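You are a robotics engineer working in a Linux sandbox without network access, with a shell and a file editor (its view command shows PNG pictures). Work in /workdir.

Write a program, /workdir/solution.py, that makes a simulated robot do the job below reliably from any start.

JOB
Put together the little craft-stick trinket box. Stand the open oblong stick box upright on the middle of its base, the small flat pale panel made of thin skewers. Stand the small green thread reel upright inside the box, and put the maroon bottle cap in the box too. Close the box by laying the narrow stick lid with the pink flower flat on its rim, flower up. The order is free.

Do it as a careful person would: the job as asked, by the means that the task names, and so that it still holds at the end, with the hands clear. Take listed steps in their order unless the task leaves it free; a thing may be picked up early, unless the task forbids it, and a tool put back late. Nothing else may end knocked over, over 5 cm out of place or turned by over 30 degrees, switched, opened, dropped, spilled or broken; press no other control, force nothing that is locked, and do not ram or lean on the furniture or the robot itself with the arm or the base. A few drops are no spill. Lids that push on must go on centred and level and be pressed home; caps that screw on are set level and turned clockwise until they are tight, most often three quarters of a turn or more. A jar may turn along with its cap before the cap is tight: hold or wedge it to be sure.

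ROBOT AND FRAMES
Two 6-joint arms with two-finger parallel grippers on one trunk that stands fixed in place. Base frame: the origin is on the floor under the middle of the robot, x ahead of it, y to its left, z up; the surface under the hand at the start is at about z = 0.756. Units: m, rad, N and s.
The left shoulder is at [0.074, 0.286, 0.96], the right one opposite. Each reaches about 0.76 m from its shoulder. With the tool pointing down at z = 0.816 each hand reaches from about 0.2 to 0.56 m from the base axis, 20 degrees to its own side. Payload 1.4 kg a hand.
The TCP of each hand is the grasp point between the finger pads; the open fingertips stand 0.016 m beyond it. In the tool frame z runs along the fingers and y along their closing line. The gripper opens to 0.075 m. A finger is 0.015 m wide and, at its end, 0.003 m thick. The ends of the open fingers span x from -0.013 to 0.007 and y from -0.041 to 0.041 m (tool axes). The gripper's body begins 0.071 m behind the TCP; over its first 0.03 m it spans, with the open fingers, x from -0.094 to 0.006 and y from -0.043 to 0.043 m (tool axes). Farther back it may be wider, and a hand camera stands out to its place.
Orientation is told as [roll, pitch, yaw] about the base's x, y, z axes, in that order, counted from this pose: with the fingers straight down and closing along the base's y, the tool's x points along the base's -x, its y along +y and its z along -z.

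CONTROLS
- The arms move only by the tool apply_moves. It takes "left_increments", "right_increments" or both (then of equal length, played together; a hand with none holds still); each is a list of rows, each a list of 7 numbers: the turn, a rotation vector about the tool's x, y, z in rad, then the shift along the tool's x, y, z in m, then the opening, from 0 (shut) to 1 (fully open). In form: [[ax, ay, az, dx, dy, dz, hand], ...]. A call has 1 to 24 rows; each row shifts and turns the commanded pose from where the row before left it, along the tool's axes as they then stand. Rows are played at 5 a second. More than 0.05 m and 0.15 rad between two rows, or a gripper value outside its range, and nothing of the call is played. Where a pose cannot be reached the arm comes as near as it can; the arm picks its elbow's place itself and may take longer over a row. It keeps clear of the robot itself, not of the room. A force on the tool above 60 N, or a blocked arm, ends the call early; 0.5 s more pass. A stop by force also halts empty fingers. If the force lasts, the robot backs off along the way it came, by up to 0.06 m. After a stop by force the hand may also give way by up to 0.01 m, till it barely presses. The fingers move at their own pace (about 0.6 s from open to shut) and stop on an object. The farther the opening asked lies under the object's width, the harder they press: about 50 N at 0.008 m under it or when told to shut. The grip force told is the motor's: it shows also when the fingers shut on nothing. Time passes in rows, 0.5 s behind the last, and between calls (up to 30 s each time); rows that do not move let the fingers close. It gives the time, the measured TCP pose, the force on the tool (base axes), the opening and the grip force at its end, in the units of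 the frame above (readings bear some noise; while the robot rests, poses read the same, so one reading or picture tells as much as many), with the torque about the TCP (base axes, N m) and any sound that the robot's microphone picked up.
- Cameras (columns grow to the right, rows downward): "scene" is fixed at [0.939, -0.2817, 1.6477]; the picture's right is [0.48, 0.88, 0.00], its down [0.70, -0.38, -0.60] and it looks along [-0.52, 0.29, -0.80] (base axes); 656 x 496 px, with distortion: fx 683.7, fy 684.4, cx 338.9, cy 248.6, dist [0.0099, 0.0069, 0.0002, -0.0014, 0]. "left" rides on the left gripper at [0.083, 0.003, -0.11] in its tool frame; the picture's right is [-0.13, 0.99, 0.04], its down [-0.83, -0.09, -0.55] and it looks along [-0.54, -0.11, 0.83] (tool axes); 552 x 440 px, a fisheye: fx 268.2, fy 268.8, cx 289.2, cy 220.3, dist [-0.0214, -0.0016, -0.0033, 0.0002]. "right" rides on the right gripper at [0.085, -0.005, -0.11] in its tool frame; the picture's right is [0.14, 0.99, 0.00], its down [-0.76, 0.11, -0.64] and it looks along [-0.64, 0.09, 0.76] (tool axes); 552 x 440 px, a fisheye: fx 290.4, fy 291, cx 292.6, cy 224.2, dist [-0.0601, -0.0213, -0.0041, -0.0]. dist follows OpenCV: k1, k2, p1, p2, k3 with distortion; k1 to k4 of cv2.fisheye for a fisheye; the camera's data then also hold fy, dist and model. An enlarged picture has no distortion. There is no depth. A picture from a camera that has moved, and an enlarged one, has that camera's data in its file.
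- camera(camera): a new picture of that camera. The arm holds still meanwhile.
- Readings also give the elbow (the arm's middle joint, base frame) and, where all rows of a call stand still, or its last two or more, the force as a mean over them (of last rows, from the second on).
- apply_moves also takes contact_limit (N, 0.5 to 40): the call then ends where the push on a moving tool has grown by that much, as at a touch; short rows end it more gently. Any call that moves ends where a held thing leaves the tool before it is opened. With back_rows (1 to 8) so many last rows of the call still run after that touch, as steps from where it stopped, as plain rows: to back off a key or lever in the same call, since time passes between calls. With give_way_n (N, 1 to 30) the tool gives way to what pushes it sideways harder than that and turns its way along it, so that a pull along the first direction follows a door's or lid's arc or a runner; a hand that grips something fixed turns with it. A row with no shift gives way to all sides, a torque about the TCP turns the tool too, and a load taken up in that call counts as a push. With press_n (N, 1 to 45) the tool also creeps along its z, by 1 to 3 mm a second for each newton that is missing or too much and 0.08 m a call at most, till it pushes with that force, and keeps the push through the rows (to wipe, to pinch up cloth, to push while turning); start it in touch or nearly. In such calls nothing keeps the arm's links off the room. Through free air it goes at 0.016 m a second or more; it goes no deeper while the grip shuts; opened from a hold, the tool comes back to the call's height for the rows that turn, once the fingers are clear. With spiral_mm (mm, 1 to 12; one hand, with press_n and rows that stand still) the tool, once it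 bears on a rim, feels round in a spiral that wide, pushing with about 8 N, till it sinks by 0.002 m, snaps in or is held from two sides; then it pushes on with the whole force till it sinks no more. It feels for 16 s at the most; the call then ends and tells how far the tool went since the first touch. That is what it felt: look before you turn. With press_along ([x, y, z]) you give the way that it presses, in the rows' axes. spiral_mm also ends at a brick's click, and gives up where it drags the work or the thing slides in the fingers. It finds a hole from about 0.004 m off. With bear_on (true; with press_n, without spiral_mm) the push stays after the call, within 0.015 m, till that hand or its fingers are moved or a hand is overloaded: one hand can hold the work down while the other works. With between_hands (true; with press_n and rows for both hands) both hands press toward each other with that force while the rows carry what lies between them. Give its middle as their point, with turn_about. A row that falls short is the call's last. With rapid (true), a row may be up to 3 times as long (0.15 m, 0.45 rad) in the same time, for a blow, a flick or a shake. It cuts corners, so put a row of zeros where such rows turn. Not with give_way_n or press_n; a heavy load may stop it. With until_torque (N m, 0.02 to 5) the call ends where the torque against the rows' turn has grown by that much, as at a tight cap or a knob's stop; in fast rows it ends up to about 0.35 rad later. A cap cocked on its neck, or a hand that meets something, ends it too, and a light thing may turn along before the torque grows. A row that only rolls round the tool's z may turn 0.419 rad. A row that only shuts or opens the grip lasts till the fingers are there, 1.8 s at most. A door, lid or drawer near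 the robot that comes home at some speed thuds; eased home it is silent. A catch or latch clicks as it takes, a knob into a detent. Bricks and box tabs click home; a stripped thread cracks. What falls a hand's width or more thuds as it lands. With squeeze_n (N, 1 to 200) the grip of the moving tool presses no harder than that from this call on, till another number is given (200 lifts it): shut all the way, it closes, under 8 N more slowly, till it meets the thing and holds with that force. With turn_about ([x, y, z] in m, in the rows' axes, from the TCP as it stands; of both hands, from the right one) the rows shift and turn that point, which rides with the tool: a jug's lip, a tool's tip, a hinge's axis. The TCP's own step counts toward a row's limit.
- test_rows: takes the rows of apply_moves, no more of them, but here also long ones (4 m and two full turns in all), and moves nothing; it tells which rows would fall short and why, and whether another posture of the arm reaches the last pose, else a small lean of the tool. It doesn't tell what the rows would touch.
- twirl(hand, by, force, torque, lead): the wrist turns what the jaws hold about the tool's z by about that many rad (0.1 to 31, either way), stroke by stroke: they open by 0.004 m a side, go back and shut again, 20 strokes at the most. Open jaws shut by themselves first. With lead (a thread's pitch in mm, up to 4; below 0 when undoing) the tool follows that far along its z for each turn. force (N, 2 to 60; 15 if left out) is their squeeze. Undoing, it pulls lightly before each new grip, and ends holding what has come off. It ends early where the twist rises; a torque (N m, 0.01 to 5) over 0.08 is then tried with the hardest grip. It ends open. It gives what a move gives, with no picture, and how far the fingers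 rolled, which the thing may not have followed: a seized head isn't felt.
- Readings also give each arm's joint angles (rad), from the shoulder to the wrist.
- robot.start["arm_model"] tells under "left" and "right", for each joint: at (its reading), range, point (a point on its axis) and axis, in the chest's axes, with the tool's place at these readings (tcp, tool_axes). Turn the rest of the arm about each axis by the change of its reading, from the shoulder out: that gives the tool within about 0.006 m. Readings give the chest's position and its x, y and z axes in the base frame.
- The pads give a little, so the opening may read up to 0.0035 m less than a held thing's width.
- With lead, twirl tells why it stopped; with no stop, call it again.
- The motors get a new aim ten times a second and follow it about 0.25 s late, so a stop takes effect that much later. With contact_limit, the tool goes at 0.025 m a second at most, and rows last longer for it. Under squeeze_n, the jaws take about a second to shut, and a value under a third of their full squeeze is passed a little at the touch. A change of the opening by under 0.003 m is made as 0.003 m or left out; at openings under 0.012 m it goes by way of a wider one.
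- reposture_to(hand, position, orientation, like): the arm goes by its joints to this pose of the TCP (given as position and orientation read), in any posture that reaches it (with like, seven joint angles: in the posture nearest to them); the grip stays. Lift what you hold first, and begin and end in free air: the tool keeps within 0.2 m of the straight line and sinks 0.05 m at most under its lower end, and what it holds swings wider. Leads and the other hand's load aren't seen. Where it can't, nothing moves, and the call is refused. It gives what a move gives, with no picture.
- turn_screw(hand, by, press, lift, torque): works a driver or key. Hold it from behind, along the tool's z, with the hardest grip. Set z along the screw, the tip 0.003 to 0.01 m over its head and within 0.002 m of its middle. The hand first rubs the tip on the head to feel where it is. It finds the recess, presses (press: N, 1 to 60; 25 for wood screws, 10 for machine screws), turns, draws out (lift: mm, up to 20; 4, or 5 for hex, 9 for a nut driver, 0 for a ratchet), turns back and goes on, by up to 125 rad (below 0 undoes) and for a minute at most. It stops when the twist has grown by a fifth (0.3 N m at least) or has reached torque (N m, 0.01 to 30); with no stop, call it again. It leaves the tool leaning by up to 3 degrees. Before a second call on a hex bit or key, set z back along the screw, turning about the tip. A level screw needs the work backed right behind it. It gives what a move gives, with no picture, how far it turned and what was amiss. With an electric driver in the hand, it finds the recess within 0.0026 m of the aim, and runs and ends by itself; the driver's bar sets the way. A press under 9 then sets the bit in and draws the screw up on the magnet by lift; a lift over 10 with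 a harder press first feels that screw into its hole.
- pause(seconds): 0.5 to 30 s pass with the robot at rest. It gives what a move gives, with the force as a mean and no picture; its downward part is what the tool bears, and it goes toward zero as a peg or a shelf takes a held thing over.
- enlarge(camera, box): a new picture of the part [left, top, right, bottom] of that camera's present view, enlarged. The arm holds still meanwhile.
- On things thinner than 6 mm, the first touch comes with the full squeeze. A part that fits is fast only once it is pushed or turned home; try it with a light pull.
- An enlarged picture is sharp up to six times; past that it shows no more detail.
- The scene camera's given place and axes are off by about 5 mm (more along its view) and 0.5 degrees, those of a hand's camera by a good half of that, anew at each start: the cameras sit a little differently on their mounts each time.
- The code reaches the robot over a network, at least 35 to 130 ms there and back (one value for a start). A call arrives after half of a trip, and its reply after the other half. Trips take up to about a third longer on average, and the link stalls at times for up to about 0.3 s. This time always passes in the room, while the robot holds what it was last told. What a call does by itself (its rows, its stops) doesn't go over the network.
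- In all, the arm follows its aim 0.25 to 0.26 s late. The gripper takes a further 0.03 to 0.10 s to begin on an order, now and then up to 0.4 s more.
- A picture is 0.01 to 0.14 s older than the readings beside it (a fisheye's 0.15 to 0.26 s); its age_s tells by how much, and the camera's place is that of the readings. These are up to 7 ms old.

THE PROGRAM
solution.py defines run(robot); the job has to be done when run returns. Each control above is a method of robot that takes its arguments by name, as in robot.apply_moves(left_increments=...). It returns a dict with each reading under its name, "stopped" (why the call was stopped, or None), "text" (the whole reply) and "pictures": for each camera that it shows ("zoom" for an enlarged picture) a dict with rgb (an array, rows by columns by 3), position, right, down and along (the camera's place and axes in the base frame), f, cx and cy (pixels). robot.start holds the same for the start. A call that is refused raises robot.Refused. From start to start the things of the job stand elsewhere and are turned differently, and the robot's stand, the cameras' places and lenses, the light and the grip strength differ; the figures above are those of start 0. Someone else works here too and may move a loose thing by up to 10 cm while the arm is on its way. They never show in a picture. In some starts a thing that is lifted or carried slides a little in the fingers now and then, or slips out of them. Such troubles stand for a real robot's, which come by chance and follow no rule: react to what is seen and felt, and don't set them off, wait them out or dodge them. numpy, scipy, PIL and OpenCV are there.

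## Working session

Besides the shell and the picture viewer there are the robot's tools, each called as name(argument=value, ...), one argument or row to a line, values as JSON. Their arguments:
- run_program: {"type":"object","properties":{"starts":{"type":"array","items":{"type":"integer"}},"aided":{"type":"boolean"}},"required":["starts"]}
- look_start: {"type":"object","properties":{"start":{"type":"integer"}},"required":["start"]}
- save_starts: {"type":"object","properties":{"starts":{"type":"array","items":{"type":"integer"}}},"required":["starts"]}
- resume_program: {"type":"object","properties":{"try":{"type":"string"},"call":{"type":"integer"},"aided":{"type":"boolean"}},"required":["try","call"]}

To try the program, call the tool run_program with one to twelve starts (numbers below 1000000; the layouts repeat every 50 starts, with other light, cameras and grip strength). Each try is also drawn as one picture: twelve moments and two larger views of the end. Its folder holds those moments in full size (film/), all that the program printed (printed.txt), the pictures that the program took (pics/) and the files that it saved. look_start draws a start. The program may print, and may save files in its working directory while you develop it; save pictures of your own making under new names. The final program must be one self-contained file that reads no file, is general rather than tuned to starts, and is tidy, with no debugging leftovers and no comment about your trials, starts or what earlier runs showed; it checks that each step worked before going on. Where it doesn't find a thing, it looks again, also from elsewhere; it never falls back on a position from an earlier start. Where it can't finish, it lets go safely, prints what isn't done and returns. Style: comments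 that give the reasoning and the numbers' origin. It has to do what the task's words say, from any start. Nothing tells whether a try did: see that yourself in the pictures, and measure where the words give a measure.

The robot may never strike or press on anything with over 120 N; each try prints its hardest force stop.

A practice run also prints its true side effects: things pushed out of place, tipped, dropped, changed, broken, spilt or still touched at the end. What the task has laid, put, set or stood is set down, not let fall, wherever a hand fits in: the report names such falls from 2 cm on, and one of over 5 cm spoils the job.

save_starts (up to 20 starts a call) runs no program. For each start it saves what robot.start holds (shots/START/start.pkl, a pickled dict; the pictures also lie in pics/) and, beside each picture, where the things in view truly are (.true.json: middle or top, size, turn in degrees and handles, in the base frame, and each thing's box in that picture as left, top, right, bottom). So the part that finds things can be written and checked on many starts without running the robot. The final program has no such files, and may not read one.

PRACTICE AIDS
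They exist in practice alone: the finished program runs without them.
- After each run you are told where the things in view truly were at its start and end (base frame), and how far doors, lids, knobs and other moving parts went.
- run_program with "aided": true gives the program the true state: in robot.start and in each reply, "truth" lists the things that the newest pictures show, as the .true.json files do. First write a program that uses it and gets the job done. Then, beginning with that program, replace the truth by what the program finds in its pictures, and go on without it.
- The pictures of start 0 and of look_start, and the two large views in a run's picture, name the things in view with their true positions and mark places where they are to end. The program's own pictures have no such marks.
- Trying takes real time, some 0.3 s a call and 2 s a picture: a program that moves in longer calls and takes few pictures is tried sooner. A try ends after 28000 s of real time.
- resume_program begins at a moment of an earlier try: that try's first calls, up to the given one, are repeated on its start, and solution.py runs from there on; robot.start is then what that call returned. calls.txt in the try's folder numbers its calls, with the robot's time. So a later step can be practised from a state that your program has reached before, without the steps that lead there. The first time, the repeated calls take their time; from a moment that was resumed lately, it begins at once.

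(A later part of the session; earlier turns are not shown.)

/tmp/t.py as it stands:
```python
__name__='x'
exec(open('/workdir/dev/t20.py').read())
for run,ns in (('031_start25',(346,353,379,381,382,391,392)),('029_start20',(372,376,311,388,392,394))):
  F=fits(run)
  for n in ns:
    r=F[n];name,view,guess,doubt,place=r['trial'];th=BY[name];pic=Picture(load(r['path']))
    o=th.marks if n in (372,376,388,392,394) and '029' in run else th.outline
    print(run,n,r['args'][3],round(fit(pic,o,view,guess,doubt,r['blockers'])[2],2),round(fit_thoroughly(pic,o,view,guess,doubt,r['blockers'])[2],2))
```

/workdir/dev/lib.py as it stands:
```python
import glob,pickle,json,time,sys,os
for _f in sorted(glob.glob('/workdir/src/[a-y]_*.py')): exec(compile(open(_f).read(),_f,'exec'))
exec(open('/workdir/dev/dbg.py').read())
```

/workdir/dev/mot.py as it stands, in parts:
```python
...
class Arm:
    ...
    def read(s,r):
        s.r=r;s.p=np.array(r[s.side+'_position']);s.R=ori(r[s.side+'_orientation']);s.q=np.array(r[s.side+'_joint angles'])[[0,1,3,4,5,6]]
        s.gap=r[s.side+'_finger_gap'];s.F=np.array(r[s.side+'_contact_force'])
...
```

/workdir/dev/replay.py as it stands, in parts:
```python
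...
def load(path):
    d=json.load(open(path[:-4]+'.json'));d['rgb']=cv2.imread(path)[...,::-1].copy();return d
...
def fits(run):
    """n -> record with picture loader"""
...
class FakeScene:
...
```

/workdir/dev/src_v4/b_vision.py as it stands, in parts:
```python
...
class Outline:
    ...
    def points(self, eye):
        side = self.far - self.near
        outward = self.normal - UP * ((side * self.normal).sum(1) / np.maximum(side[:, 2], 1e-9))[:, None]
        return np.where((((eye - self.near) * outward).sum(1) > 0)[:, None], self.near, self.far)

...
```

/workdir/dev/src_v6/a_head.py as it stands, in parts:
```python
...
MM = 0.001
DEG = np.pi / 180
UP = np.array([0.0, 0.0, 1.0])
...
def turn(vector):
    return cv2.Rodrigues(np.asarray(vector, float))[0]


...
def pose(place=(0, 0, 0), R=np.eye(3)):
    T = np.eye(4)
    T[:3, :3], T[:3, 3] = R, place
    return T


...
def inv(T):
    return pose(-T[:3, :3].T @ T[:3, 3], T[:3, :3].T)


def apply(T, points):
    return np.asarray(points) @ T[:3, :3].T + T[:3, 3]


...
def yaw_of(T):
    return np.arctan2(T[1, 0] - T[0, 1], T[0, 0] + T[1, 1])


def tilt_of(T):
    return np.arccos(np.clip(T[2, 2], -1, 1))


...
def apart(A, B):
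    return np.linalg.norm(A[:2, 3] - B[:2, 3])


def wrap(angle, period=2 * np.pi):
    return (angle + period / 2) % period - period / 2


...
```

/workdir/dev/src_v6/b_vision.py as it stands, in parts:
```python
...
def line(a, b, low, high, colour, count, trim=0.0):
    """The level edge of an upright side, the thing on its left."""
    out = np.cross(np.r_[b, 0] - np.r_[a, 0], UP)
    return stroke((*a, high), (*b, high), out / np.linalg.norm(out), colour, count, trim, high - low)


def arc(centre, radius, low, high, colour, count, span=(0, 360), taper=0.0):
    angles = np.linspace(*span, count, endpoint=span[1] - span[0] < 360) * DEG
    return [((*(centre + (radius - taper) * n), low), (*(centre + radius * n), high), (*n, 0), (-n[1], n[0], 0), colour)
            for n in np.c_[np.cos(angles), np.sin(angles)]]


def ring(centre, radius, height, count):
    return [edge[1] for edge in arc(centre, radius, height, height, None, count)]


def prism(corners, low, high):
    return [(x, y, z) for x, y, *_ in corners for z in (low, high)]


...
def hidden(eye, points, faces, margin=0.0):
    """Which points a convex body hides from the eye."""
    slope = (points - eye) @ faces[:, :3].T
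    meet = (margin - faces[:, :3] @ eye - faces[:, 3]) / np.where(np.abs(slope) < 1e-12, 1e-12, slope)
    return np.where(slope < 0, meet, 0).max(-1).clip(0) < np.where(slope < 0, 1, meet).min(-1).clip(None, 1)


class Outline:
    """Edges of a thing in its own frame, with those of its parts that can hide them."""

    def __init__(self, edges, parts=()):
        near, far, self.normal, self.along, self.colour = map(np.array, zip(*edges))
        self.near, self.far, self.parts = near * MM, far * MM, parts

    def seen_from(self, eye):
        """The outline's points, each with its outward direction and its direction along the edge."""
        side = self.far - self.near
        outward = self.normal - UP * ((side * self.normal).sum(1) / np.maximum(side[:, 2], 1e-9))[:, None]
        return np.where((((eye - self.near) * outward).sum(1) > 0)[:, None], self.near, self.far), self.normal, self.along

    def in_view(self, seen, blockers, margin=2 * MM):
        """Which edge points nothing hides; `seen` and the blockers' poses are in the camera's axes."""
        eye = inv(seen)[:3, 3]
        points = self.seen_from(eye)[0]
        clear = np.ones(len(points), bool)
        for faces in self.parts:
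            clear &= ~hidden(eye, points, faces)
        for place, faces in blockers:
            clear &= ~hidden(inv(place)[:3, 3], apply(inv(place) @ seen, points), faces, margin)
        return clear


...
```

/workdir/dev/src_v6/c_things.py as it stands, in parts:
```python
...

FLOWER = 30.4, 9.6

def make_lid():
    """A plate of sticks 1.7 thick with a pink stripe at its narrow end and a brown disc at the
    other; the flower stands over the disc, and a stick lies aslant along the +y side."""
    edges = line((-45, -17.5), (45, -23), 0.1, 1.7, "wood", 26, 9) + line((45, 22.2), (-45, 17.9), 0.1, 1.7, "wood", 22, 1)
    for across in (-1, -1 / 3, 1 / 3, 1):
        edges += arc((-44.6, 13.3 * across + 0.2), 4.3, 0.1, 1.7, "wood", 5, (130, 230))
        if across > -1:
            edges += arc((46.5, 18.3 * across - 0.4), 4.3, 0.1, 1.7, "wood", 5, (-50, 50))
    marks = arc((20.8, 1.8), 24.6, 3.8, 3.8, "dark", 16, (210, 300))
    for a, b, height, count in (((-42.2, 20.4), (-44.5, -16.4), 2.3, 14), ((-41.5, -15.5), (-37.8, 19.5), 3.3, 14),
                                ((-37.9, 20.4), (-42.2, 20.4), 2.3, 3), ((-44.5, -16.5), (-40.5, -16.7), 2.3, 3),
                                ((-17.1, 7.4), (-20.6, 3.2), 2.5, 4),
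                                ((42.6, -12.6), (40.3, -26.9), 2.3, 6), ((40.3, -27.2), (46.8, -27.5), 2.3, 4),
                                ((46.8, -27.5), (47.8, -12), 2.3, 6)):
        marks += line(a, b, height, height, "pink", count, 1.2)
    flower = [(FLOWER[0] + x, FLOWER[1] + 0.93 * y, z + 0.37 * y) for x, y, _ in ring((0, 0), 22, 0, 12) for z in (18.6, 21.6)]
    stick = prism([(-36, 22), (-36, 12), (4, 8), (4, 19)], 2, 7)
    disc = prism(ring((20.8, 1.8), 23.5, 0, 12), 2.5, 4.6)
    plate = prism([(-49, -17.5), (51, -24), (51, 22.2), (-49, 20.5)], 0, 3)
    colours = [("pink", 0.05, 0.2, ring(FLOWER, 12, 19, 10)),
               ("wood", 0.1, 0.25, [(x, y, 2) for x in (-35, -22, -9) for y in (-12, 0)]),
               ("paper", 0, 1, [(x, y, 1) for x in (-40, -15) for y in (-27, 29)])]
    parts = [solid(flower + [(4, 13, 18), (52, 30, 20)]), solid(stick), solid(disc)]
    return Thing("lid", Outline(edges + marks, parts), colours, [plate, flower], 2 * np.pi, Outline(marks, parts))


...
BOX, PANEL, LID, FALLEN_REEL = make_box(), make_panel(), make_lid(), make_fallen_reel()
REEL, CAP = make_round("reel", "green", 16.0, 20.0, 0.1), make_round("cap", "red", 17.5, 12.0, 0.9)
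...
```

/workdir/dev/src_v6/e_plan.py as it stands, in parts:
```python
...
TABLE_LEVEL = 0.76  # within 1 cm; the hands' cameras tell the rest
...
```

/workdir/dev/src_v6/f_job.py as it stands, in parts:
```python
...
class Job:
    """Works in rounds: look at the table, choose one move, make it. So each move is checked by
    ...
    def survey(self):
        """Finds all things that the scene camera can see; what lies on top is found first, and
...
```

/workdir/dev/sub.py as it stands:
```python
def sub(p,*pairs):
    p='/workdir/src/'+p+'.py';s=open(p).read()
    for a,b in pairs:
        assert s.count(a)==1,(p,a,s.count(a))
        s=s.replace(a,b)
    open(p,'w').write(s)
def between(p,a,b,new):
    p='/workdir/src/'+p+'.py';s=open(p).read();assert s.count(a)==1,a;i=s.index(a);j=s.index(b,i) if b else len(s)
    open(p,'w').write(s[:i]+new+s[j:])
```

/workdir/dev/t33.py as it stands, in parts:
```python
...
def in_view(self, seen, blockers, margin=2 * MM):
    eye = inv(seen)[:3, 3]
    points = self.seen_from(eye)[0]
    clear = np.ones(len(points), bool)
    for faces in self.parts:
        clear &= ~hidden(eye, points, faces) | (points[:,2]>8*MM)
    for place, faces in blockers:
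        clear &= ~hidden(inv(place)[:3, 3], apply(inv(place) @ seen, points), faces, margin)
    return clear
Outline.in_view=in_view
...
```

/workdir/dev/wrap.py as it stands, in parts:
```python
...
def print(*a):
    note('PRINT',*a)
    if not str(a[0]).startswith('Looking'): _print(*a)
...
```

View /workdir/dev/a.png

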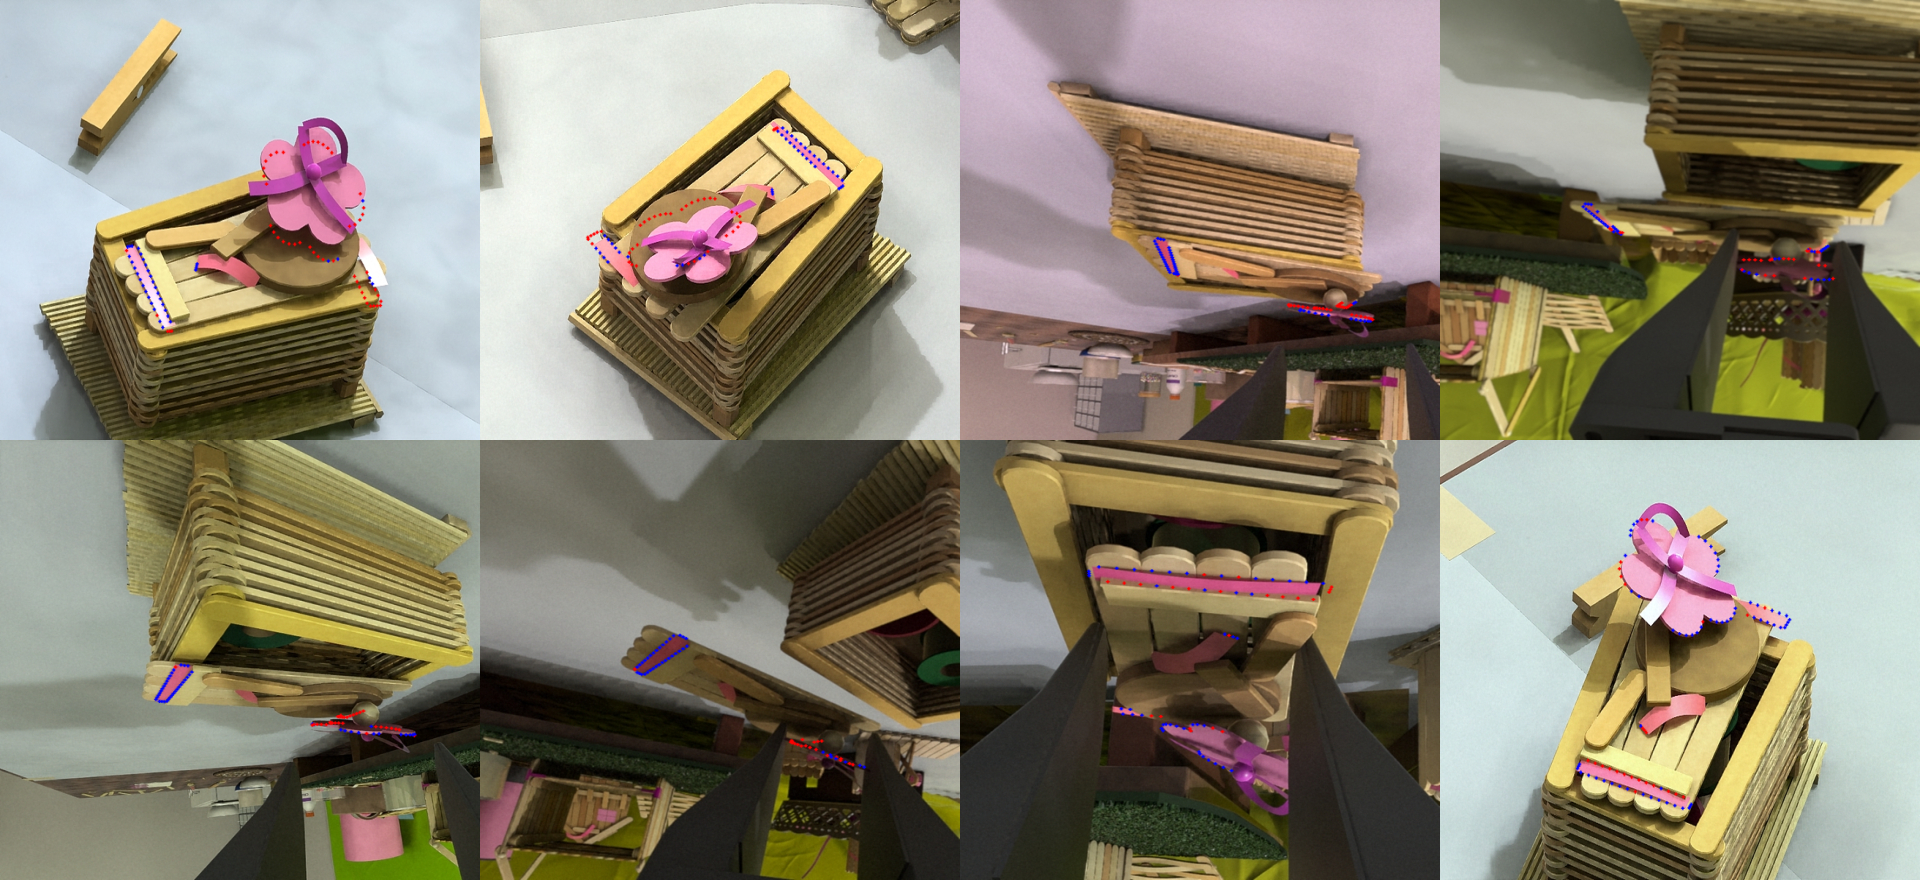

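```bash
cd /workdir && cat dev/sub.py && python - <<'E'
exec(open('/workdir/dev/sub.py').read())
sub('b_vision',('''    """Edges of a thing in its own frame, with those of its parts that can hide them."""

    def __init__(self, edges, parts=()):
        near, far, self.normal, self.along, self.colour = map(np.array, zip(*edges))
        self.near, self.far, self.parts = near * MM, far * MM, parts
''','''    """Edges of a thing in its own frame, with those of its parts that can hide them. `sheet`
    holds the edges of a thin sheet over those parts, which shows only from 15 degrees above it."""

    def __init__(self, edges, parts=(), sheet=()):
        near, far, self.normal, self.along, self.colour = map(np.array, zip(*edges, *sheet))
        self.near, self.far, self.parts, self.thin = near * MM, far * MM, parts, slice(len(edges), None)
'''),('''            clear &= ~hidden(eye, points, faces)
        for place''','''            clear &= ~hidden(eye, points, faces)
        rays, upward = eye - points[self.thin], np.cross(self.normal[self.thin], self.along[self.thin])
        clear[self.thin] = (rays * upward).sum(1) > np.sin(15 * DEG) * np.linalg.norm(rays, axis=1)
        for place'''))
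between('c_things','FLOWER = 30.4','    stick = prism','''FLOWER = 30.8, 9.1
FLOWER_PLANE = pose((*FLOWER, 18.0), turn((22 * DEG, 0, 0)))


def petals():
    """Five round petals, each without the stretch that a ribbon covers."""
    edges, R = [], FLOWER_PLANE[:3, :3]
    for angle, span in zip(57.7 + 72 * np.arange(5), ((-15, 53), (-60, 60), (-20, 80), (-80, 10), (-80, 25))):
        edges += arc(13.5 * turn(UP * angle * DEG)[:2, 0], 8.3, -0.35, 0.35, "pink", 7, angle + np.array(span))
    return [(*apply(FLOWER_PLANE, [near, far]), R @ out, R @ along, colour) for near, far, out, along, colour in edges]


def make_lid():
    """A plate of sticks 1.7 thick with a pink stripe at either end and a brown disc at the wide
    one; the flower stands over the disc, and a stick lies aslant along the +y side."""
    edges = line((-45, -17.5), (45, -23), 0.1, 1.7, "wood", 26, 9) + line((45, 22.2), (-45, 17.9), 0.1, 1.7, "wood", 22, 1)
    for across in (-1, -1 / 3, 1 / 3, 1):
        edges += arc((-44.6, 13.3 * across + 0.2), 4.3, 0.1, 1.7, "wood", 5, (130, 230))
        if across > -1:
            edges += arc((46.5, 18.3 * across - 0.4), 4.3, 0.1, 1.7, "wood", 5, (-50, 50))
    stripes = line((-41.2, -15.5), (-37.6, 19.5), 3.7, 2.8, "pink", 14, 1.2)  # a stick lies on this edge
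    for a, b, count in (((-42.2, 20.4), (-44.7, -16.4), 14), ((-37.9, 20.5), (-42.2, 20.7), 3),
                        ((-44.5, -16.7), (-40.5, -17.2), 3), ((-17.1, 7.4), (-20.6, 3.2), 4),
                        ((42.2, -12.5), (40.3, -26.9), 6), ((40.3, -26.7), (46.8, -27.8), 4),
                        ((46.3, -27.5), (48.3, -12.0), 6)):
        stripes += line(a, b, 2.1, 2.4, "pink", count, 1.2)
    flower = [*apply(FLOWER_PLANE, prism(ring((0, 0), 22, 0, 12), 0, 3.3))]
''')
sub('c_things',('Outline(edges + marks, parts), colours, [plate, flower], 2 * np.pi, Outline(marks, parts))','Outline(edges + stripes, parts, petals()), colours, [plate, flower], 2 * np.pi,\n                 Outline(stripes, parts, petals()))'))
E
sed -n 58,102p src/c_things.py; cat dev/t19.py
```

```text
def sub(p,*pairs):
    p='/workdir/src/'+p+'.py';s=open(p).read()
    for a,b in pairs:
        assert s.count(a)==1,(p,a,s.count(a))
        s=s.replace(a,b)
    open(p,'w').write(s)
def between(p,a,b,new):
    p='/workdir/src/'+p+'.py';s=open(p).read();assert s.count(a)==1,a;i=s.index(a);j=s.index(b,i) if b else len(s)
    open(p,'w').write(s[:i]+new+s[j:])
    return Thing("panel", Outline(edges), [("wood", 0.1, 0.22, inside), ("paper", 0, 1, around)],
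                 [prism(PANEL_CORNERS, 0, PANEL_TOP)], np.pi)


FLOWER = 30.8, 9.1
FLOWER_PLANE = pose((*FLOWER, 18.0), turn((22 * DEG, 0, 0)))


def petals():
    """Five round petals, each without the stretch that a ribbon covers."""
    edges, R = [], FLOWER_PLANE[:3, :3]
    for angle, span in zip(57.7 + 72 * np.arange(5), ((-15, 53), (-60, 60), (-20, 80), (-80, 10), (-80, 25))):
        edges += arc(13.5 * turn(UP * angle * DEG)[:2, 0], 8.3, -0.35, 0.35, "pink", 7, angle + np.array(span))
    return [(*apply(FLOWER_PLANE, [near, far]), R @ out, R @ along, colour) for near, far, out, along, colour in edges]


def make_lid():
    """A plate of sticks 1.7 thick with a pink stripe at either end and a brown disc at the wide
    one; the flower stands over the disc, and a stick lies aslant along the +y side."""
    edges = line((-45, -17.5), (45, -23), 0.1, 1.7, "wood", 26, 9) + line((45, 22.2), (-45, 17.9), 0.1, 1.7, "wood", 22, 1)
    for across in (-1, -1 / 3, 1 / 3, 1):
        edges += arc((-44.6, 13.3 * across + 0.2), 4.3, 0.1, 1.7, "wood", 5, (130, 230))
        if across > -1:
            edges += arc((46.5, 18.3 * across - 0.4), 4.3, 0.1, 1.7, "wood", 5, (-50, 50))
    stripes = line((-41.2, -15.5), (-37.6, 19.5), 3.7, 2.8, "pink", 14, 1.2)  # a stick lies on this edge
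    for a, b, count in (((-42.2, 20.4), (-44.7, -16.4), 14), ((-37.9, 20.5), (-42.2, 20.7), 3),
                        ((-44.5, -16.7), (-40.5, -17.2), 3), ((-17.1, 7.4), (-20.6, 3.2), 4),
                        ((42.2, -12.5), (40.3, -26.9), 6), ((40.3, -26.7), (46.8, -27.8), 4),
                        ((46.3, -27.5), (48.3, -12.0), 6)):
        stripes += line(a, b, 2.1, 2.4, "pink", count, 1.2)
    flower = [*apply(FLOWER_PLANE, prism(ring((0, 0), 22, 0, 12), 0, 3.3))]
    stick = prism([(-36, 22), (-36, 12), (4, 8), (4, 19)], 2, 7)
    disc = prism(ring((20.8, 1.8), 23.5, 0, 12), 2.5, 4.6)
    plate = prism([(-49, -17.5), (51, -24), (51, 22.2), (-49, 20.5)], 0, 3)
    colours = [("pink", 0.05, 0.2, ring(FLOWER, 12, 19, 10)),
               ("wood", 0.1, 0.25, [(x, y, 2) for x in (-35, -22, -9) for y in (-12, 0)]),
               ("paper", 0, 1, [(x, y, 1) for x in (-40, -15) for y in (-27, 29)])]
    parts = [solid(flower + [(4, 13, 18), (52, 30, 20)]), solid(stick), solid(disc)]
    return Thing("lid", Outline(edges + stripes, parts, petals()), colours, [plate, flower], 2 * np.pi,
                 Outline(stripes, parts, petals()))


def make_round(name, colour, radius, height, taper):
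    """In the box the glossy side of reel and cap mirrors the floor, and only the top stands out."""
    colours = [(colour, 0.2, 0.4, ring((0, 0), 12, height - 2, 12)), ("paper", 0, 1, ring((0, 0), 28, height / 2, 12))]
exec(open('/workdir/dev/replay.py').read())
# search scores on first survey pictures of runs (arms parked)
runs=sorted(glob.glob('/workdir/runs/02[5-9]_start*'))
for r in runs:
    fs=sorted(glob.glob(r+'/pics/*_scene.png'),key=lambda f:int(os.path.basename(f).split('_')[0]))
    F=pickle.load(open(r+'/fits.pkl','rb'))
    if not F: continue
    tr=F[min(F)+3]['truth']
    pic=Picture(load(fs[1] if '000_' in fs[0] else fs[0]));view=inv(pic.pose);out=[]
    for th in THINGS:
        c=search(pic,th,view,flat(.49,0,TABLE_LEVEL),(.25,.52),[],True,count=6)
        t=[s for s,p in c if th.name in tr and apart(p,tr[th.name])<.03];f=[(round(float(s),2),*(p[:2,3]*100).round().astype(int).tolist()) for s,p in c if all(apart(p,q)>=.08 for k,q in tr.items() if k!='peg')]
        out.append(f'{th.name} {max(t,default=0):.2f}/{max(f,default=0)}')
    print(os.path.basename(r)[9:],' '.join(out).replace(', ',','),flush=True)
```

```bash
cd /workdir && cat > dev/t34.py <<'E'
exec(open('/workdir/dev/replay.py').read())
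REC=[]
def note(*a,**k):
    if k.get('trial'): REC.append((a[1],a[2],a[3],k['trial'][4]))
for d in sorted(sum([glob.glob('/workdir/runs/'+a) for a in sys.argv[2:]],[])):
    run=os.path.basename(d)
    if not os.path.exists(d+'/fits.pkl'): continue
    F=pickle.load(open(d+'/fits.pkl','rb'))
    if not F: continue
    ns=sorted(int(os.path.basename(f).split('_')[0]) for f in glob.glob(d+'/pics/*_scene.png'))
    last=sys.argv[1]=='last';n=ns[-1] if last else ns[1] if ns[0]==0 else ns[0]
    tr=F[max(F) if last else min(F)+3]['truth']
    j=Job.__new__(Job);j.arms=[];j.scene=FakeScene(run,n);j.places={};j.surveyed={};j.contents={REEL:0,CAP:0} if last else {};j.known=np.zeros((0,2));j.lid_carried=last;j.last_seen={BOX:tr['box']} if last else {}
    if last: j.last_seen[BOX][2,3]=TABLE_LEVEL+.007
    REC.clear();t=time.time()
    try: j.survey()
    except ValueError: print(run,'no zoom');continue
    s=[]
    for th,p in j.places.items():
        q=tr.get(th.name);ok=q is not None and apart(p,q)<.025
        if th is LID or not ok: s.append(f'{th.name}{"" if ok else " FALSE"} y{wrap(yaw_of(p)-yaw_of(q))/DEG:.0f} t{tilt_of(p)/DEG:.0f}' if q is not None else th.name+' FALSE')
    right=lambda r:apart(r[3],tr['lid'])<.02 and abs(wrap(yaw_of(r[3])-yaw_of(tr['lid'])))<4*DEG
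    print(run,''.join(th.name[0] for th in j.places),*s,'true',max([r[2] for r in REC if r[0]=='lid' and right(r)],default=0),'false',max([r[2] for r in REC if r[0]=='lid' and not right(r)],default=0),
      *([(inv(j.places[BOX])@j.places[LID])[:2,3]*1e3,(inv(tr['box'])@tr['lid'])[:2,3]*1e3] if last and BOX in j.places and LID in j.places else []),f'{time.time()-t:.0f}s',flush=True)
E
(python dev/t34.py last '02[6-9]_*' '03[12]_*' > /tmp/a.txt 2>&1 & python dev/t34.py first '02[6-9]_*' '03[12]_*' > /tmp/b.txt 2>&1; wait); cat /tmp/a.txt; cut -c10- /tmp/b.txt | tr '\n' ';'
```

```text
026_start0 bl lid y0 t0 true 0.96 false 0 [ 1.  -3.9] [ 0.2 -8.2] 3s
026_start1 bl lid y-0 t0 true 0.83 false 0 [3.  2.2] [ 0.9 -4. ] 3s
026_start2 bl lid y-0 t0 true 0.93 false 0 [ 2.7 -2.5] [-3.4  4.3] 3s
026_start3 bl lid y0 t0 true 0.91 false 0 [-2.5 -3.2] [-2.1 -4.9] 3s
027_start10 bl lid y-0 t0 true 0.93 false 0 [-2.4 -1.1] [-0.3 -4. ] 3s
027_start11 bl lid y1 t0 true 0.8 false 0 [-2.   0.5] [-2.8  4.3] 3s
027_start12 bl box FALSE y-2 t8 lid y-0 t0 true 0.99 false 0 [-0.5 -0.8] [ 0.8 -6.4] 3s
027_start13 bl lid y0 t0 true 0.92 false 0 [1.3 1.2] [-0.9 -4.6] 3s
027_start5 bl lid y0 t0 true 0.91 false 0 [ 3.9 -0.4] [-0.2 -4.4] 3s
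027_start6 bl lid y1 t0 true 0.89 false 0 [-7.6 -1.1] [-4.6  4.1] 3s
027_start7 bl lid y-0 t0 true 0.88 false 0 [2.8 1.7] [ 2.1 -3.6] 3s
027_start9 bl lid y-1 t19 true 0.81 false 0.49 [15.6 -4.7] [11.5 -6. ] 5s
028_start14 bl lid y-0 t0 true 0.89 false 0 [0.7 1. ] [-1.1 -2.8] 3s
028_start15 bl lid y1 t0 true 0.92 false 0 [0.2 1.7] [ 0.  -5.4] 3s
028_start16 bl lid y-1 t0 true 0.92 false 0 [ 0.3 -2.7] [-1.1 -8.8] 3s
028_start17 bl box FALSE y1 t0 lid FALSE y0 t0 true 0.74 false 0.73 [2.7 2.4] [-1.9 -3. ] 3s
028_start18 bl lid y0 t0 true 0.98 false 0 [ 1.5 -2.8] [-1.9  2.4] 3s
028_start19 bl lid y1 t0 true 0.97 false 0 [-1.4 -0.5] [-3.1  2.6] 3s
029_start19 bl lid y1 t0 true 0.97 false 0 [-0.  -1.7] [-1.  -4.6] 3s
029_start20 bl lid y1 t0 true 0.96 false 0 [ -9.4 -10. ] [-11.1  -5.2] 3s
029_start21 bl lid y-0 t0 true 0.94 false 0.34 [ 78.5 130.2] [ 71.  129.9] 4s
029_start22 bl lid y-1 t0 true 0.91 false 0 [1.  0.4] [ 0.2 -6.2] 3s
029_start23 bl lid y1 t0 true 0.93 false 0 [2.4 3. ] [-2.2 -0.8] 3s
029_start24 bl lid y-0 t0 true 0.8 false 0 [ 2.7 -0.4] [ 0.  -4.3] 3s
029_start25 bl lid y0 t0 true 0.95 false 0 [ 2.4 -2.2] [ 2.2 -4.7] 3s
029_start26 bl lid y1 t0 true 0.8 false 0.16 [-0.1 -0.1] [ 0.4 -3.2] 3s
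031_start19 bl lid y1 t0 true 0.99 false 0 [-1.7  1.6] [-3.   5.7] 3s
031_start20 bl lid y0 t0 true 0.99 false 0 [-2.6 -0.1] [-5.1  5.5] 3s
031_start21 bl lid y-0 t0 true 0.8 false 0.13 [-1.4 -3.1] [-1.9 -5.9] 3s
031_start24 bl lid y0 t0 true 0.8 false 0 [ 1.9 -1.1] [-0.7 -5. ] 3s
031_start25 bl lid y0 t0 true 0.95 false 0 [-1.5 -2. ] [-1.9 -4. ] 3s
031_start28 bl lid y-0 t0 true 0.95 false 0 [-0.4 -1.4] [-3.2  2.6] 3s
031_start29 bl lid y-1 t0 true 0.97 false 0 [ 2.4 -0.7] [-0.4 -5.6] 3s
032_start100 bl lid y1 t0 true 0.94 false 0 [ 0.3 -2.1] [-0.5 -7.9] 3s
032_start101 bl lid y1 t0 true 0.89 false 0 [-2.1 -4. ] [-5.1  2. ] 3s
032_start102 bl lid y0 t0 true 0.74 false 0 [ 2.1 -0.3] [-0.1 -6. ] 3s
032_start103 bl lid y1 t0 true 0.95 false 0 [1.8 0.5] [-2.2 -4. ] 3s
032_start104 bl lid y0 t0 true 0.78 false 0.2 [-1.4 -0.2] [-2.6  6.1] 3s
032_start105 bl lid y0 t0 true 0.92 false 0 [2.7 0.6] [-0.7 -3.5] 3s
032_start106 bl lid y1 t0 true 1.0 false 0 [-1.5 -3.8] [ 0.2 -8.4] 3s
032_start107 bl lid y-0 t0 true 0.76 false 0.24 [ 3.4 -5. ] [  2.6 -10.2] 3s
032_start108 bl lid y0 t0 true 0.93 false 0 [ 0.4 -2.7] [-2.1  2.5] 3s
032_start109 bl lid y-0 t0 true 0.72 false 0.09 [ 2.4 -4.1] [-0.2 -9.2] 3s
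032_start110 bl lid y-1 t0 true 0.98 false 0 [ 2.9 -1.3] [-0.6 -7.6] 3s
032_start111 bl lid y-0 t0 true 0.75 false 0 [6.4 2.2] [ 3.5 -3.4] 3s
0 pblrc lid y-0 t0 true 0.89 false 0 4s;1 pblrc lid y-0 t0 true 0.94 false 0 4s;2 pblrc lid y0 t0 true 0.91 false 0 4s;3 pblrc lid y-1 t0 true 0.84 false 0 5s;10 pblrc lid y-0 t0 true 0.95 false 0 4s;11 pblrc lid y0 t0 true 0.82 false 0 4s;12 pblrc lid y0 t0 true 0.92 false 0 4s;13 pblrc lid y1 t0 true 0.95 false 0 4s;5 pblrc lid y0 t0 true 0.9 false 0 4s;6 pblrc lid y1 t0 true 0.86 false 0 5s;7 pblrc lid y-0 t0 true 0.85 false 0 4s;9 pblrc lid y-1 t0 true 0.89 false 0 4s;14 pblrc lid y-0 t0 true 0.84 false 0 4s;15 pblrc panel FALSE y-179 t0 box FALSE y1 t0 lid FALSE y1 t0 cap FALSE y-142 t0 true 0 false 0.95 4s;16 pblrc lid y-1 t0 true 0.86 false 0 4s;17 pblrc lid y0 t0 cap FALSE y-3 t0 true 0.89 false 0 4s;18 pblrc lid y0 t0 true 0.86 false 0 4s;19 pblrc lid y1 t0 true 0.91 false 0 4s;19 pblrc lid y1 t0 true 0.91 false 0 4s;20 pblrc lid y0 t0 true 0.9 false 0 4s;21 pblrc lid y-0 t0 true 0.94 false 0 4s;22 pblrc lid y-0 t0 true 0.93 false 0 4s;23 pblrc lid y-0 t0 true 0.93 false 0 4s;24 pblrc lid y0 t0 true 0.77 false 0 4s;25 pblrc lid y-0 t0 true 0.84 false 0 4s;26 pblrc lid y0 t0 true 0.86 false 0 4s;19 pblrc lid y1 t0 true 0.91 false 0 4s;20 pblrc lid y0 t0 true 0.9 false 0 4s;21 pblrc lid y-0 t0 true 0.94 false 0 4s;24 pblrc lid y0 t0 true 0.77 false 0 4s;25 pblrc lid y-0 t0 true 0.83 false 0 4s;28 pblrc lid y-1 t0 true 0.89 false 0 4s;29 pblrc lid y-1 t0 true 0.86 false 0 4s;100 pblrc lid y-0 t0 true 0.84 false 0 4s;101 pblrc lid y-0 t0 true 0.91 false 0 4s;102 pblrc lid y0 t0 true 0.81 false 0 4s;103 pblrc lid y0 t0 true 0.96 false 0 4s;104 pblrc lid y-0 t0 true 0.84 false 0 4s;105 pblrc lid y0 t0 true 0.9 false 0 4s;106 pblrc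 panel FALSE lid y1 t0 true 0.91 false 0 4s;107 pblrc lid y-1 t0 true 0.85 false 0 4s;108 pblrc lid y0 t0 true 0.91 false 0 4s;109 pblrc lid y0 t0 true 0.77 false 0 4s;110 pblrc lid y-1 t0 true 0.94 false 0 4s;111 pblrc lid y1 t0 true 0.73 false 0 4s;
```

```bash
cd /workdir && grep -h "survey" runs/028_start15/log.txt | head -5 | cut -c1-150; grep -h "survey" runs/028_start17/log.txt | head -5| cut -c1-150; grep -h "survey" runs/027_start12/log.txt | tail -3| cut -c1-150; grep "survey" runs/032_start106/log.txt | head -5 | cut -c1-150; python - <<'E'
import glob,pickle,numpy as np
for d in sorted(glob.glob('runs/02[6-9]_*')+glob.glob('runs/03[12]_*')):
    F=pickle.load(open(d+'/fits.pkl','rb'))
    if not F: continue
    ns=sorted(F);L=[]
    for n in ns[::-1]:
        if F[n]['data']['cam']!='scene': break
        L.append(F[n])
    print(d[14:],*[f"{t[0]}{max([r['args'][3] for r in L if r['args'][1]==t and r['args'][2]<=0],default=0)}" for t in('box','panel')],end='; ')
E
```

```text
[8 8s] survey panel | true [562.2   1.6 753. ] yaw -25 tilt 0 err [20.8 15.9  7. ] esttilt 0.0
[8 8s] survey box | true [ 546.4 -160.8  753. ] yaw -105 tilt 0 err [25.  21.5  7. ] esttilt 0.0
[8 8s] survey lid | true [ 379.5 -193.9  753. ] yaw 66 tilt 0 err [24.8 19.6  7. ] esttilt 0.0
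[8 8s] survey reel | true [499. 163. 753.] yaw -6 tilt 0 err [20.3 10.7  7. ] esttilt 0.0
[8 8s] survey cap | true [373. 124. 753.] yaw 142 tilt 0 err [23.8 11.1  7. ] esttilt 0.0
[10 7s] survey panel | true [418.5  14.3 769. ] yaw -68 tilt 0 err [-19.5  14.5  -9. ] esttilt 0.0
[10 7s] survey box | true [ 570.6 -136.8  769. ] yaw 112 tilt 0 err [-12.6   7.1  -9. ] esttilt 0.0
[10 7s] survey lid | true [ 427.9 -147.8  769. ] yaw -166 tilt 0 err [-15.4   5.1  -9. ] esttilt 0.0
[10 7s] survey reel | true [488. 150. 769.] yaw 127 tilt 0 err [-17.6  15.9  -9. ] esttilt 0.0
[10 7s] survey cap | true [370. 236. 769.] yaw 3 tilt 0 err [-21.5  18.2  -9. ] esttilt 0.0
[606 490s] survey panel | true [528.  133.6 770. ] yaw -8 tilt 0 err [-15.  -12.2 -10. ] esttilt 0.0
[606 490s] survey box | true [524.9 134.5 777. ] yaw 171 tilt 0 err [-12.5 -12.7 -10. ] esttilt 0.0
[606 490s] survey lid | true [525.1 141.  822. ] yaw 172 tilt 0 err [-13.9 -17.2 -11.2] esttilt 0.0
[8 7s] survey panel
[8 7s] survey box | true [ 616.4 -285.8  755. ] yaw -177 tilt 0 err [9.8 7.4 5. ] esttilt 0.0
[8 7s] survey lid | true [ 423.6 -192.1  755. ] yaw 6 tilt 0 err [6.8 9.7 5. ] esttilt 0.0
[8 7s] survey reel | true [579. 116. 755.] yaw 5 tilt 0 err [6.5 4.1 5. ] esttilt 0.0
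[8 7s] survey cap | true [437. 201. 755.] yaw -153 tilt 0 err [6.5 3.3 5. ] esttilt 0.0
0 b0.96 p0.91; 1 b0.87 p0.94; 2 b0.87 p0.93; 3 b0.76 p0.6; 10 b0.87 p0.94; 11 b0.82 p0.95; 12 b0.93 p0.91; 13 b0.71 p0.84; 5 b0.88 p0.89; 6 b0.86 p0.98; 7 b0.85 p0.85; 9 b0.73 p0.83; 14 b0.9 p0.94; 15 b0.87 p0.91; 16 b0.94 p0.96; 17 b0.99 p0.9; 18 b0.84 p0.97; 19 b0.89 p0.83; 19 b0.93 p0.8; 20 b0.95 p0.85; 21 b0.97 p0.77; 22 b0.89 p0.9; 23 b0.9 p0.86; 24 b0.83 p0.78; 25 b0.94 p0.91; 26 b0.9 p0.96; 19 b0.93 p0.9; 20 b0.95 p0.92; 21 b0.85 p0.89; 24 b0.88 p0.68; 25 b0.97 p0.96; 28 b0.88 p0.88; 29 b0.77 p0.85; 100 b0.92 p0.96; 101 b0.94 p0.92; 102 b0.8 p1.0; 103 b0.92 p0.9; 104 b0.85 p0.87; 105 b0.82 p0.9; 106 b0.84 p0.82; 107 b0.95 p0.76; 108 b0.87 p0.88; 109 b0.84 p0.86; 110 b0.92 p0.82; 111 b0.63 p0.9; 
```

```bash
cd /workdir && sed 's/^    s=\[\]/    s=[];[print(r[:3],r[3][:3,3]*1e3,round(yaw_of(r[3])\/DEG)) for r in REC if r[0]=="box"]/' dev/t34.py > /tmp/t.py && python /tmp/t.py last 027_start12; python /tmp/t.py last 032_start111
```

```text
('box', 0, np.float64(0.29)) [521.6 142.4 770.8] 177
('box', 0, np.float64(0.27)) [523.9 141.3 766.8] -10
('box', 0, np.float64(0.65)) [518.9 126.2 782.4] 171
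('box', 0, np.float64(0.46)) [507.5 121.5 759.9] -16
('box', 0, np.float64(0.0)) [350. 520. 760.] 8
('box', 0, np.float64(0.0)) [350. 520. 760.] -172
('box', 0, np.float64(0.0)) [704. 188. 760.] 40
('box', 0, np.float64(0.0)) [704. 188. 760.] -140
('box', 0.15, np.float64(0.32)) [527.  134.  763.6] 178
('box', 0.15, np.float64(0.32)) [524.  137.9 765.1] -9
('box', 0.15, np.float64(0.9)) [506.3 117.6 767.6] 169
027_start12 bl box FALSE y-2 t8 lid y-0 t0 true 0.99 false 0 [-0.5 -0.8] [ 0.8 -6.4] 3s
('box', 0, np.float64(0.92)) [519.1 106.8 765.2] 124
032_start111 bl lid y-0 t0 true 0.75 false 0 [6.4 2.2] [ 3.5 -3.4] 3s
```

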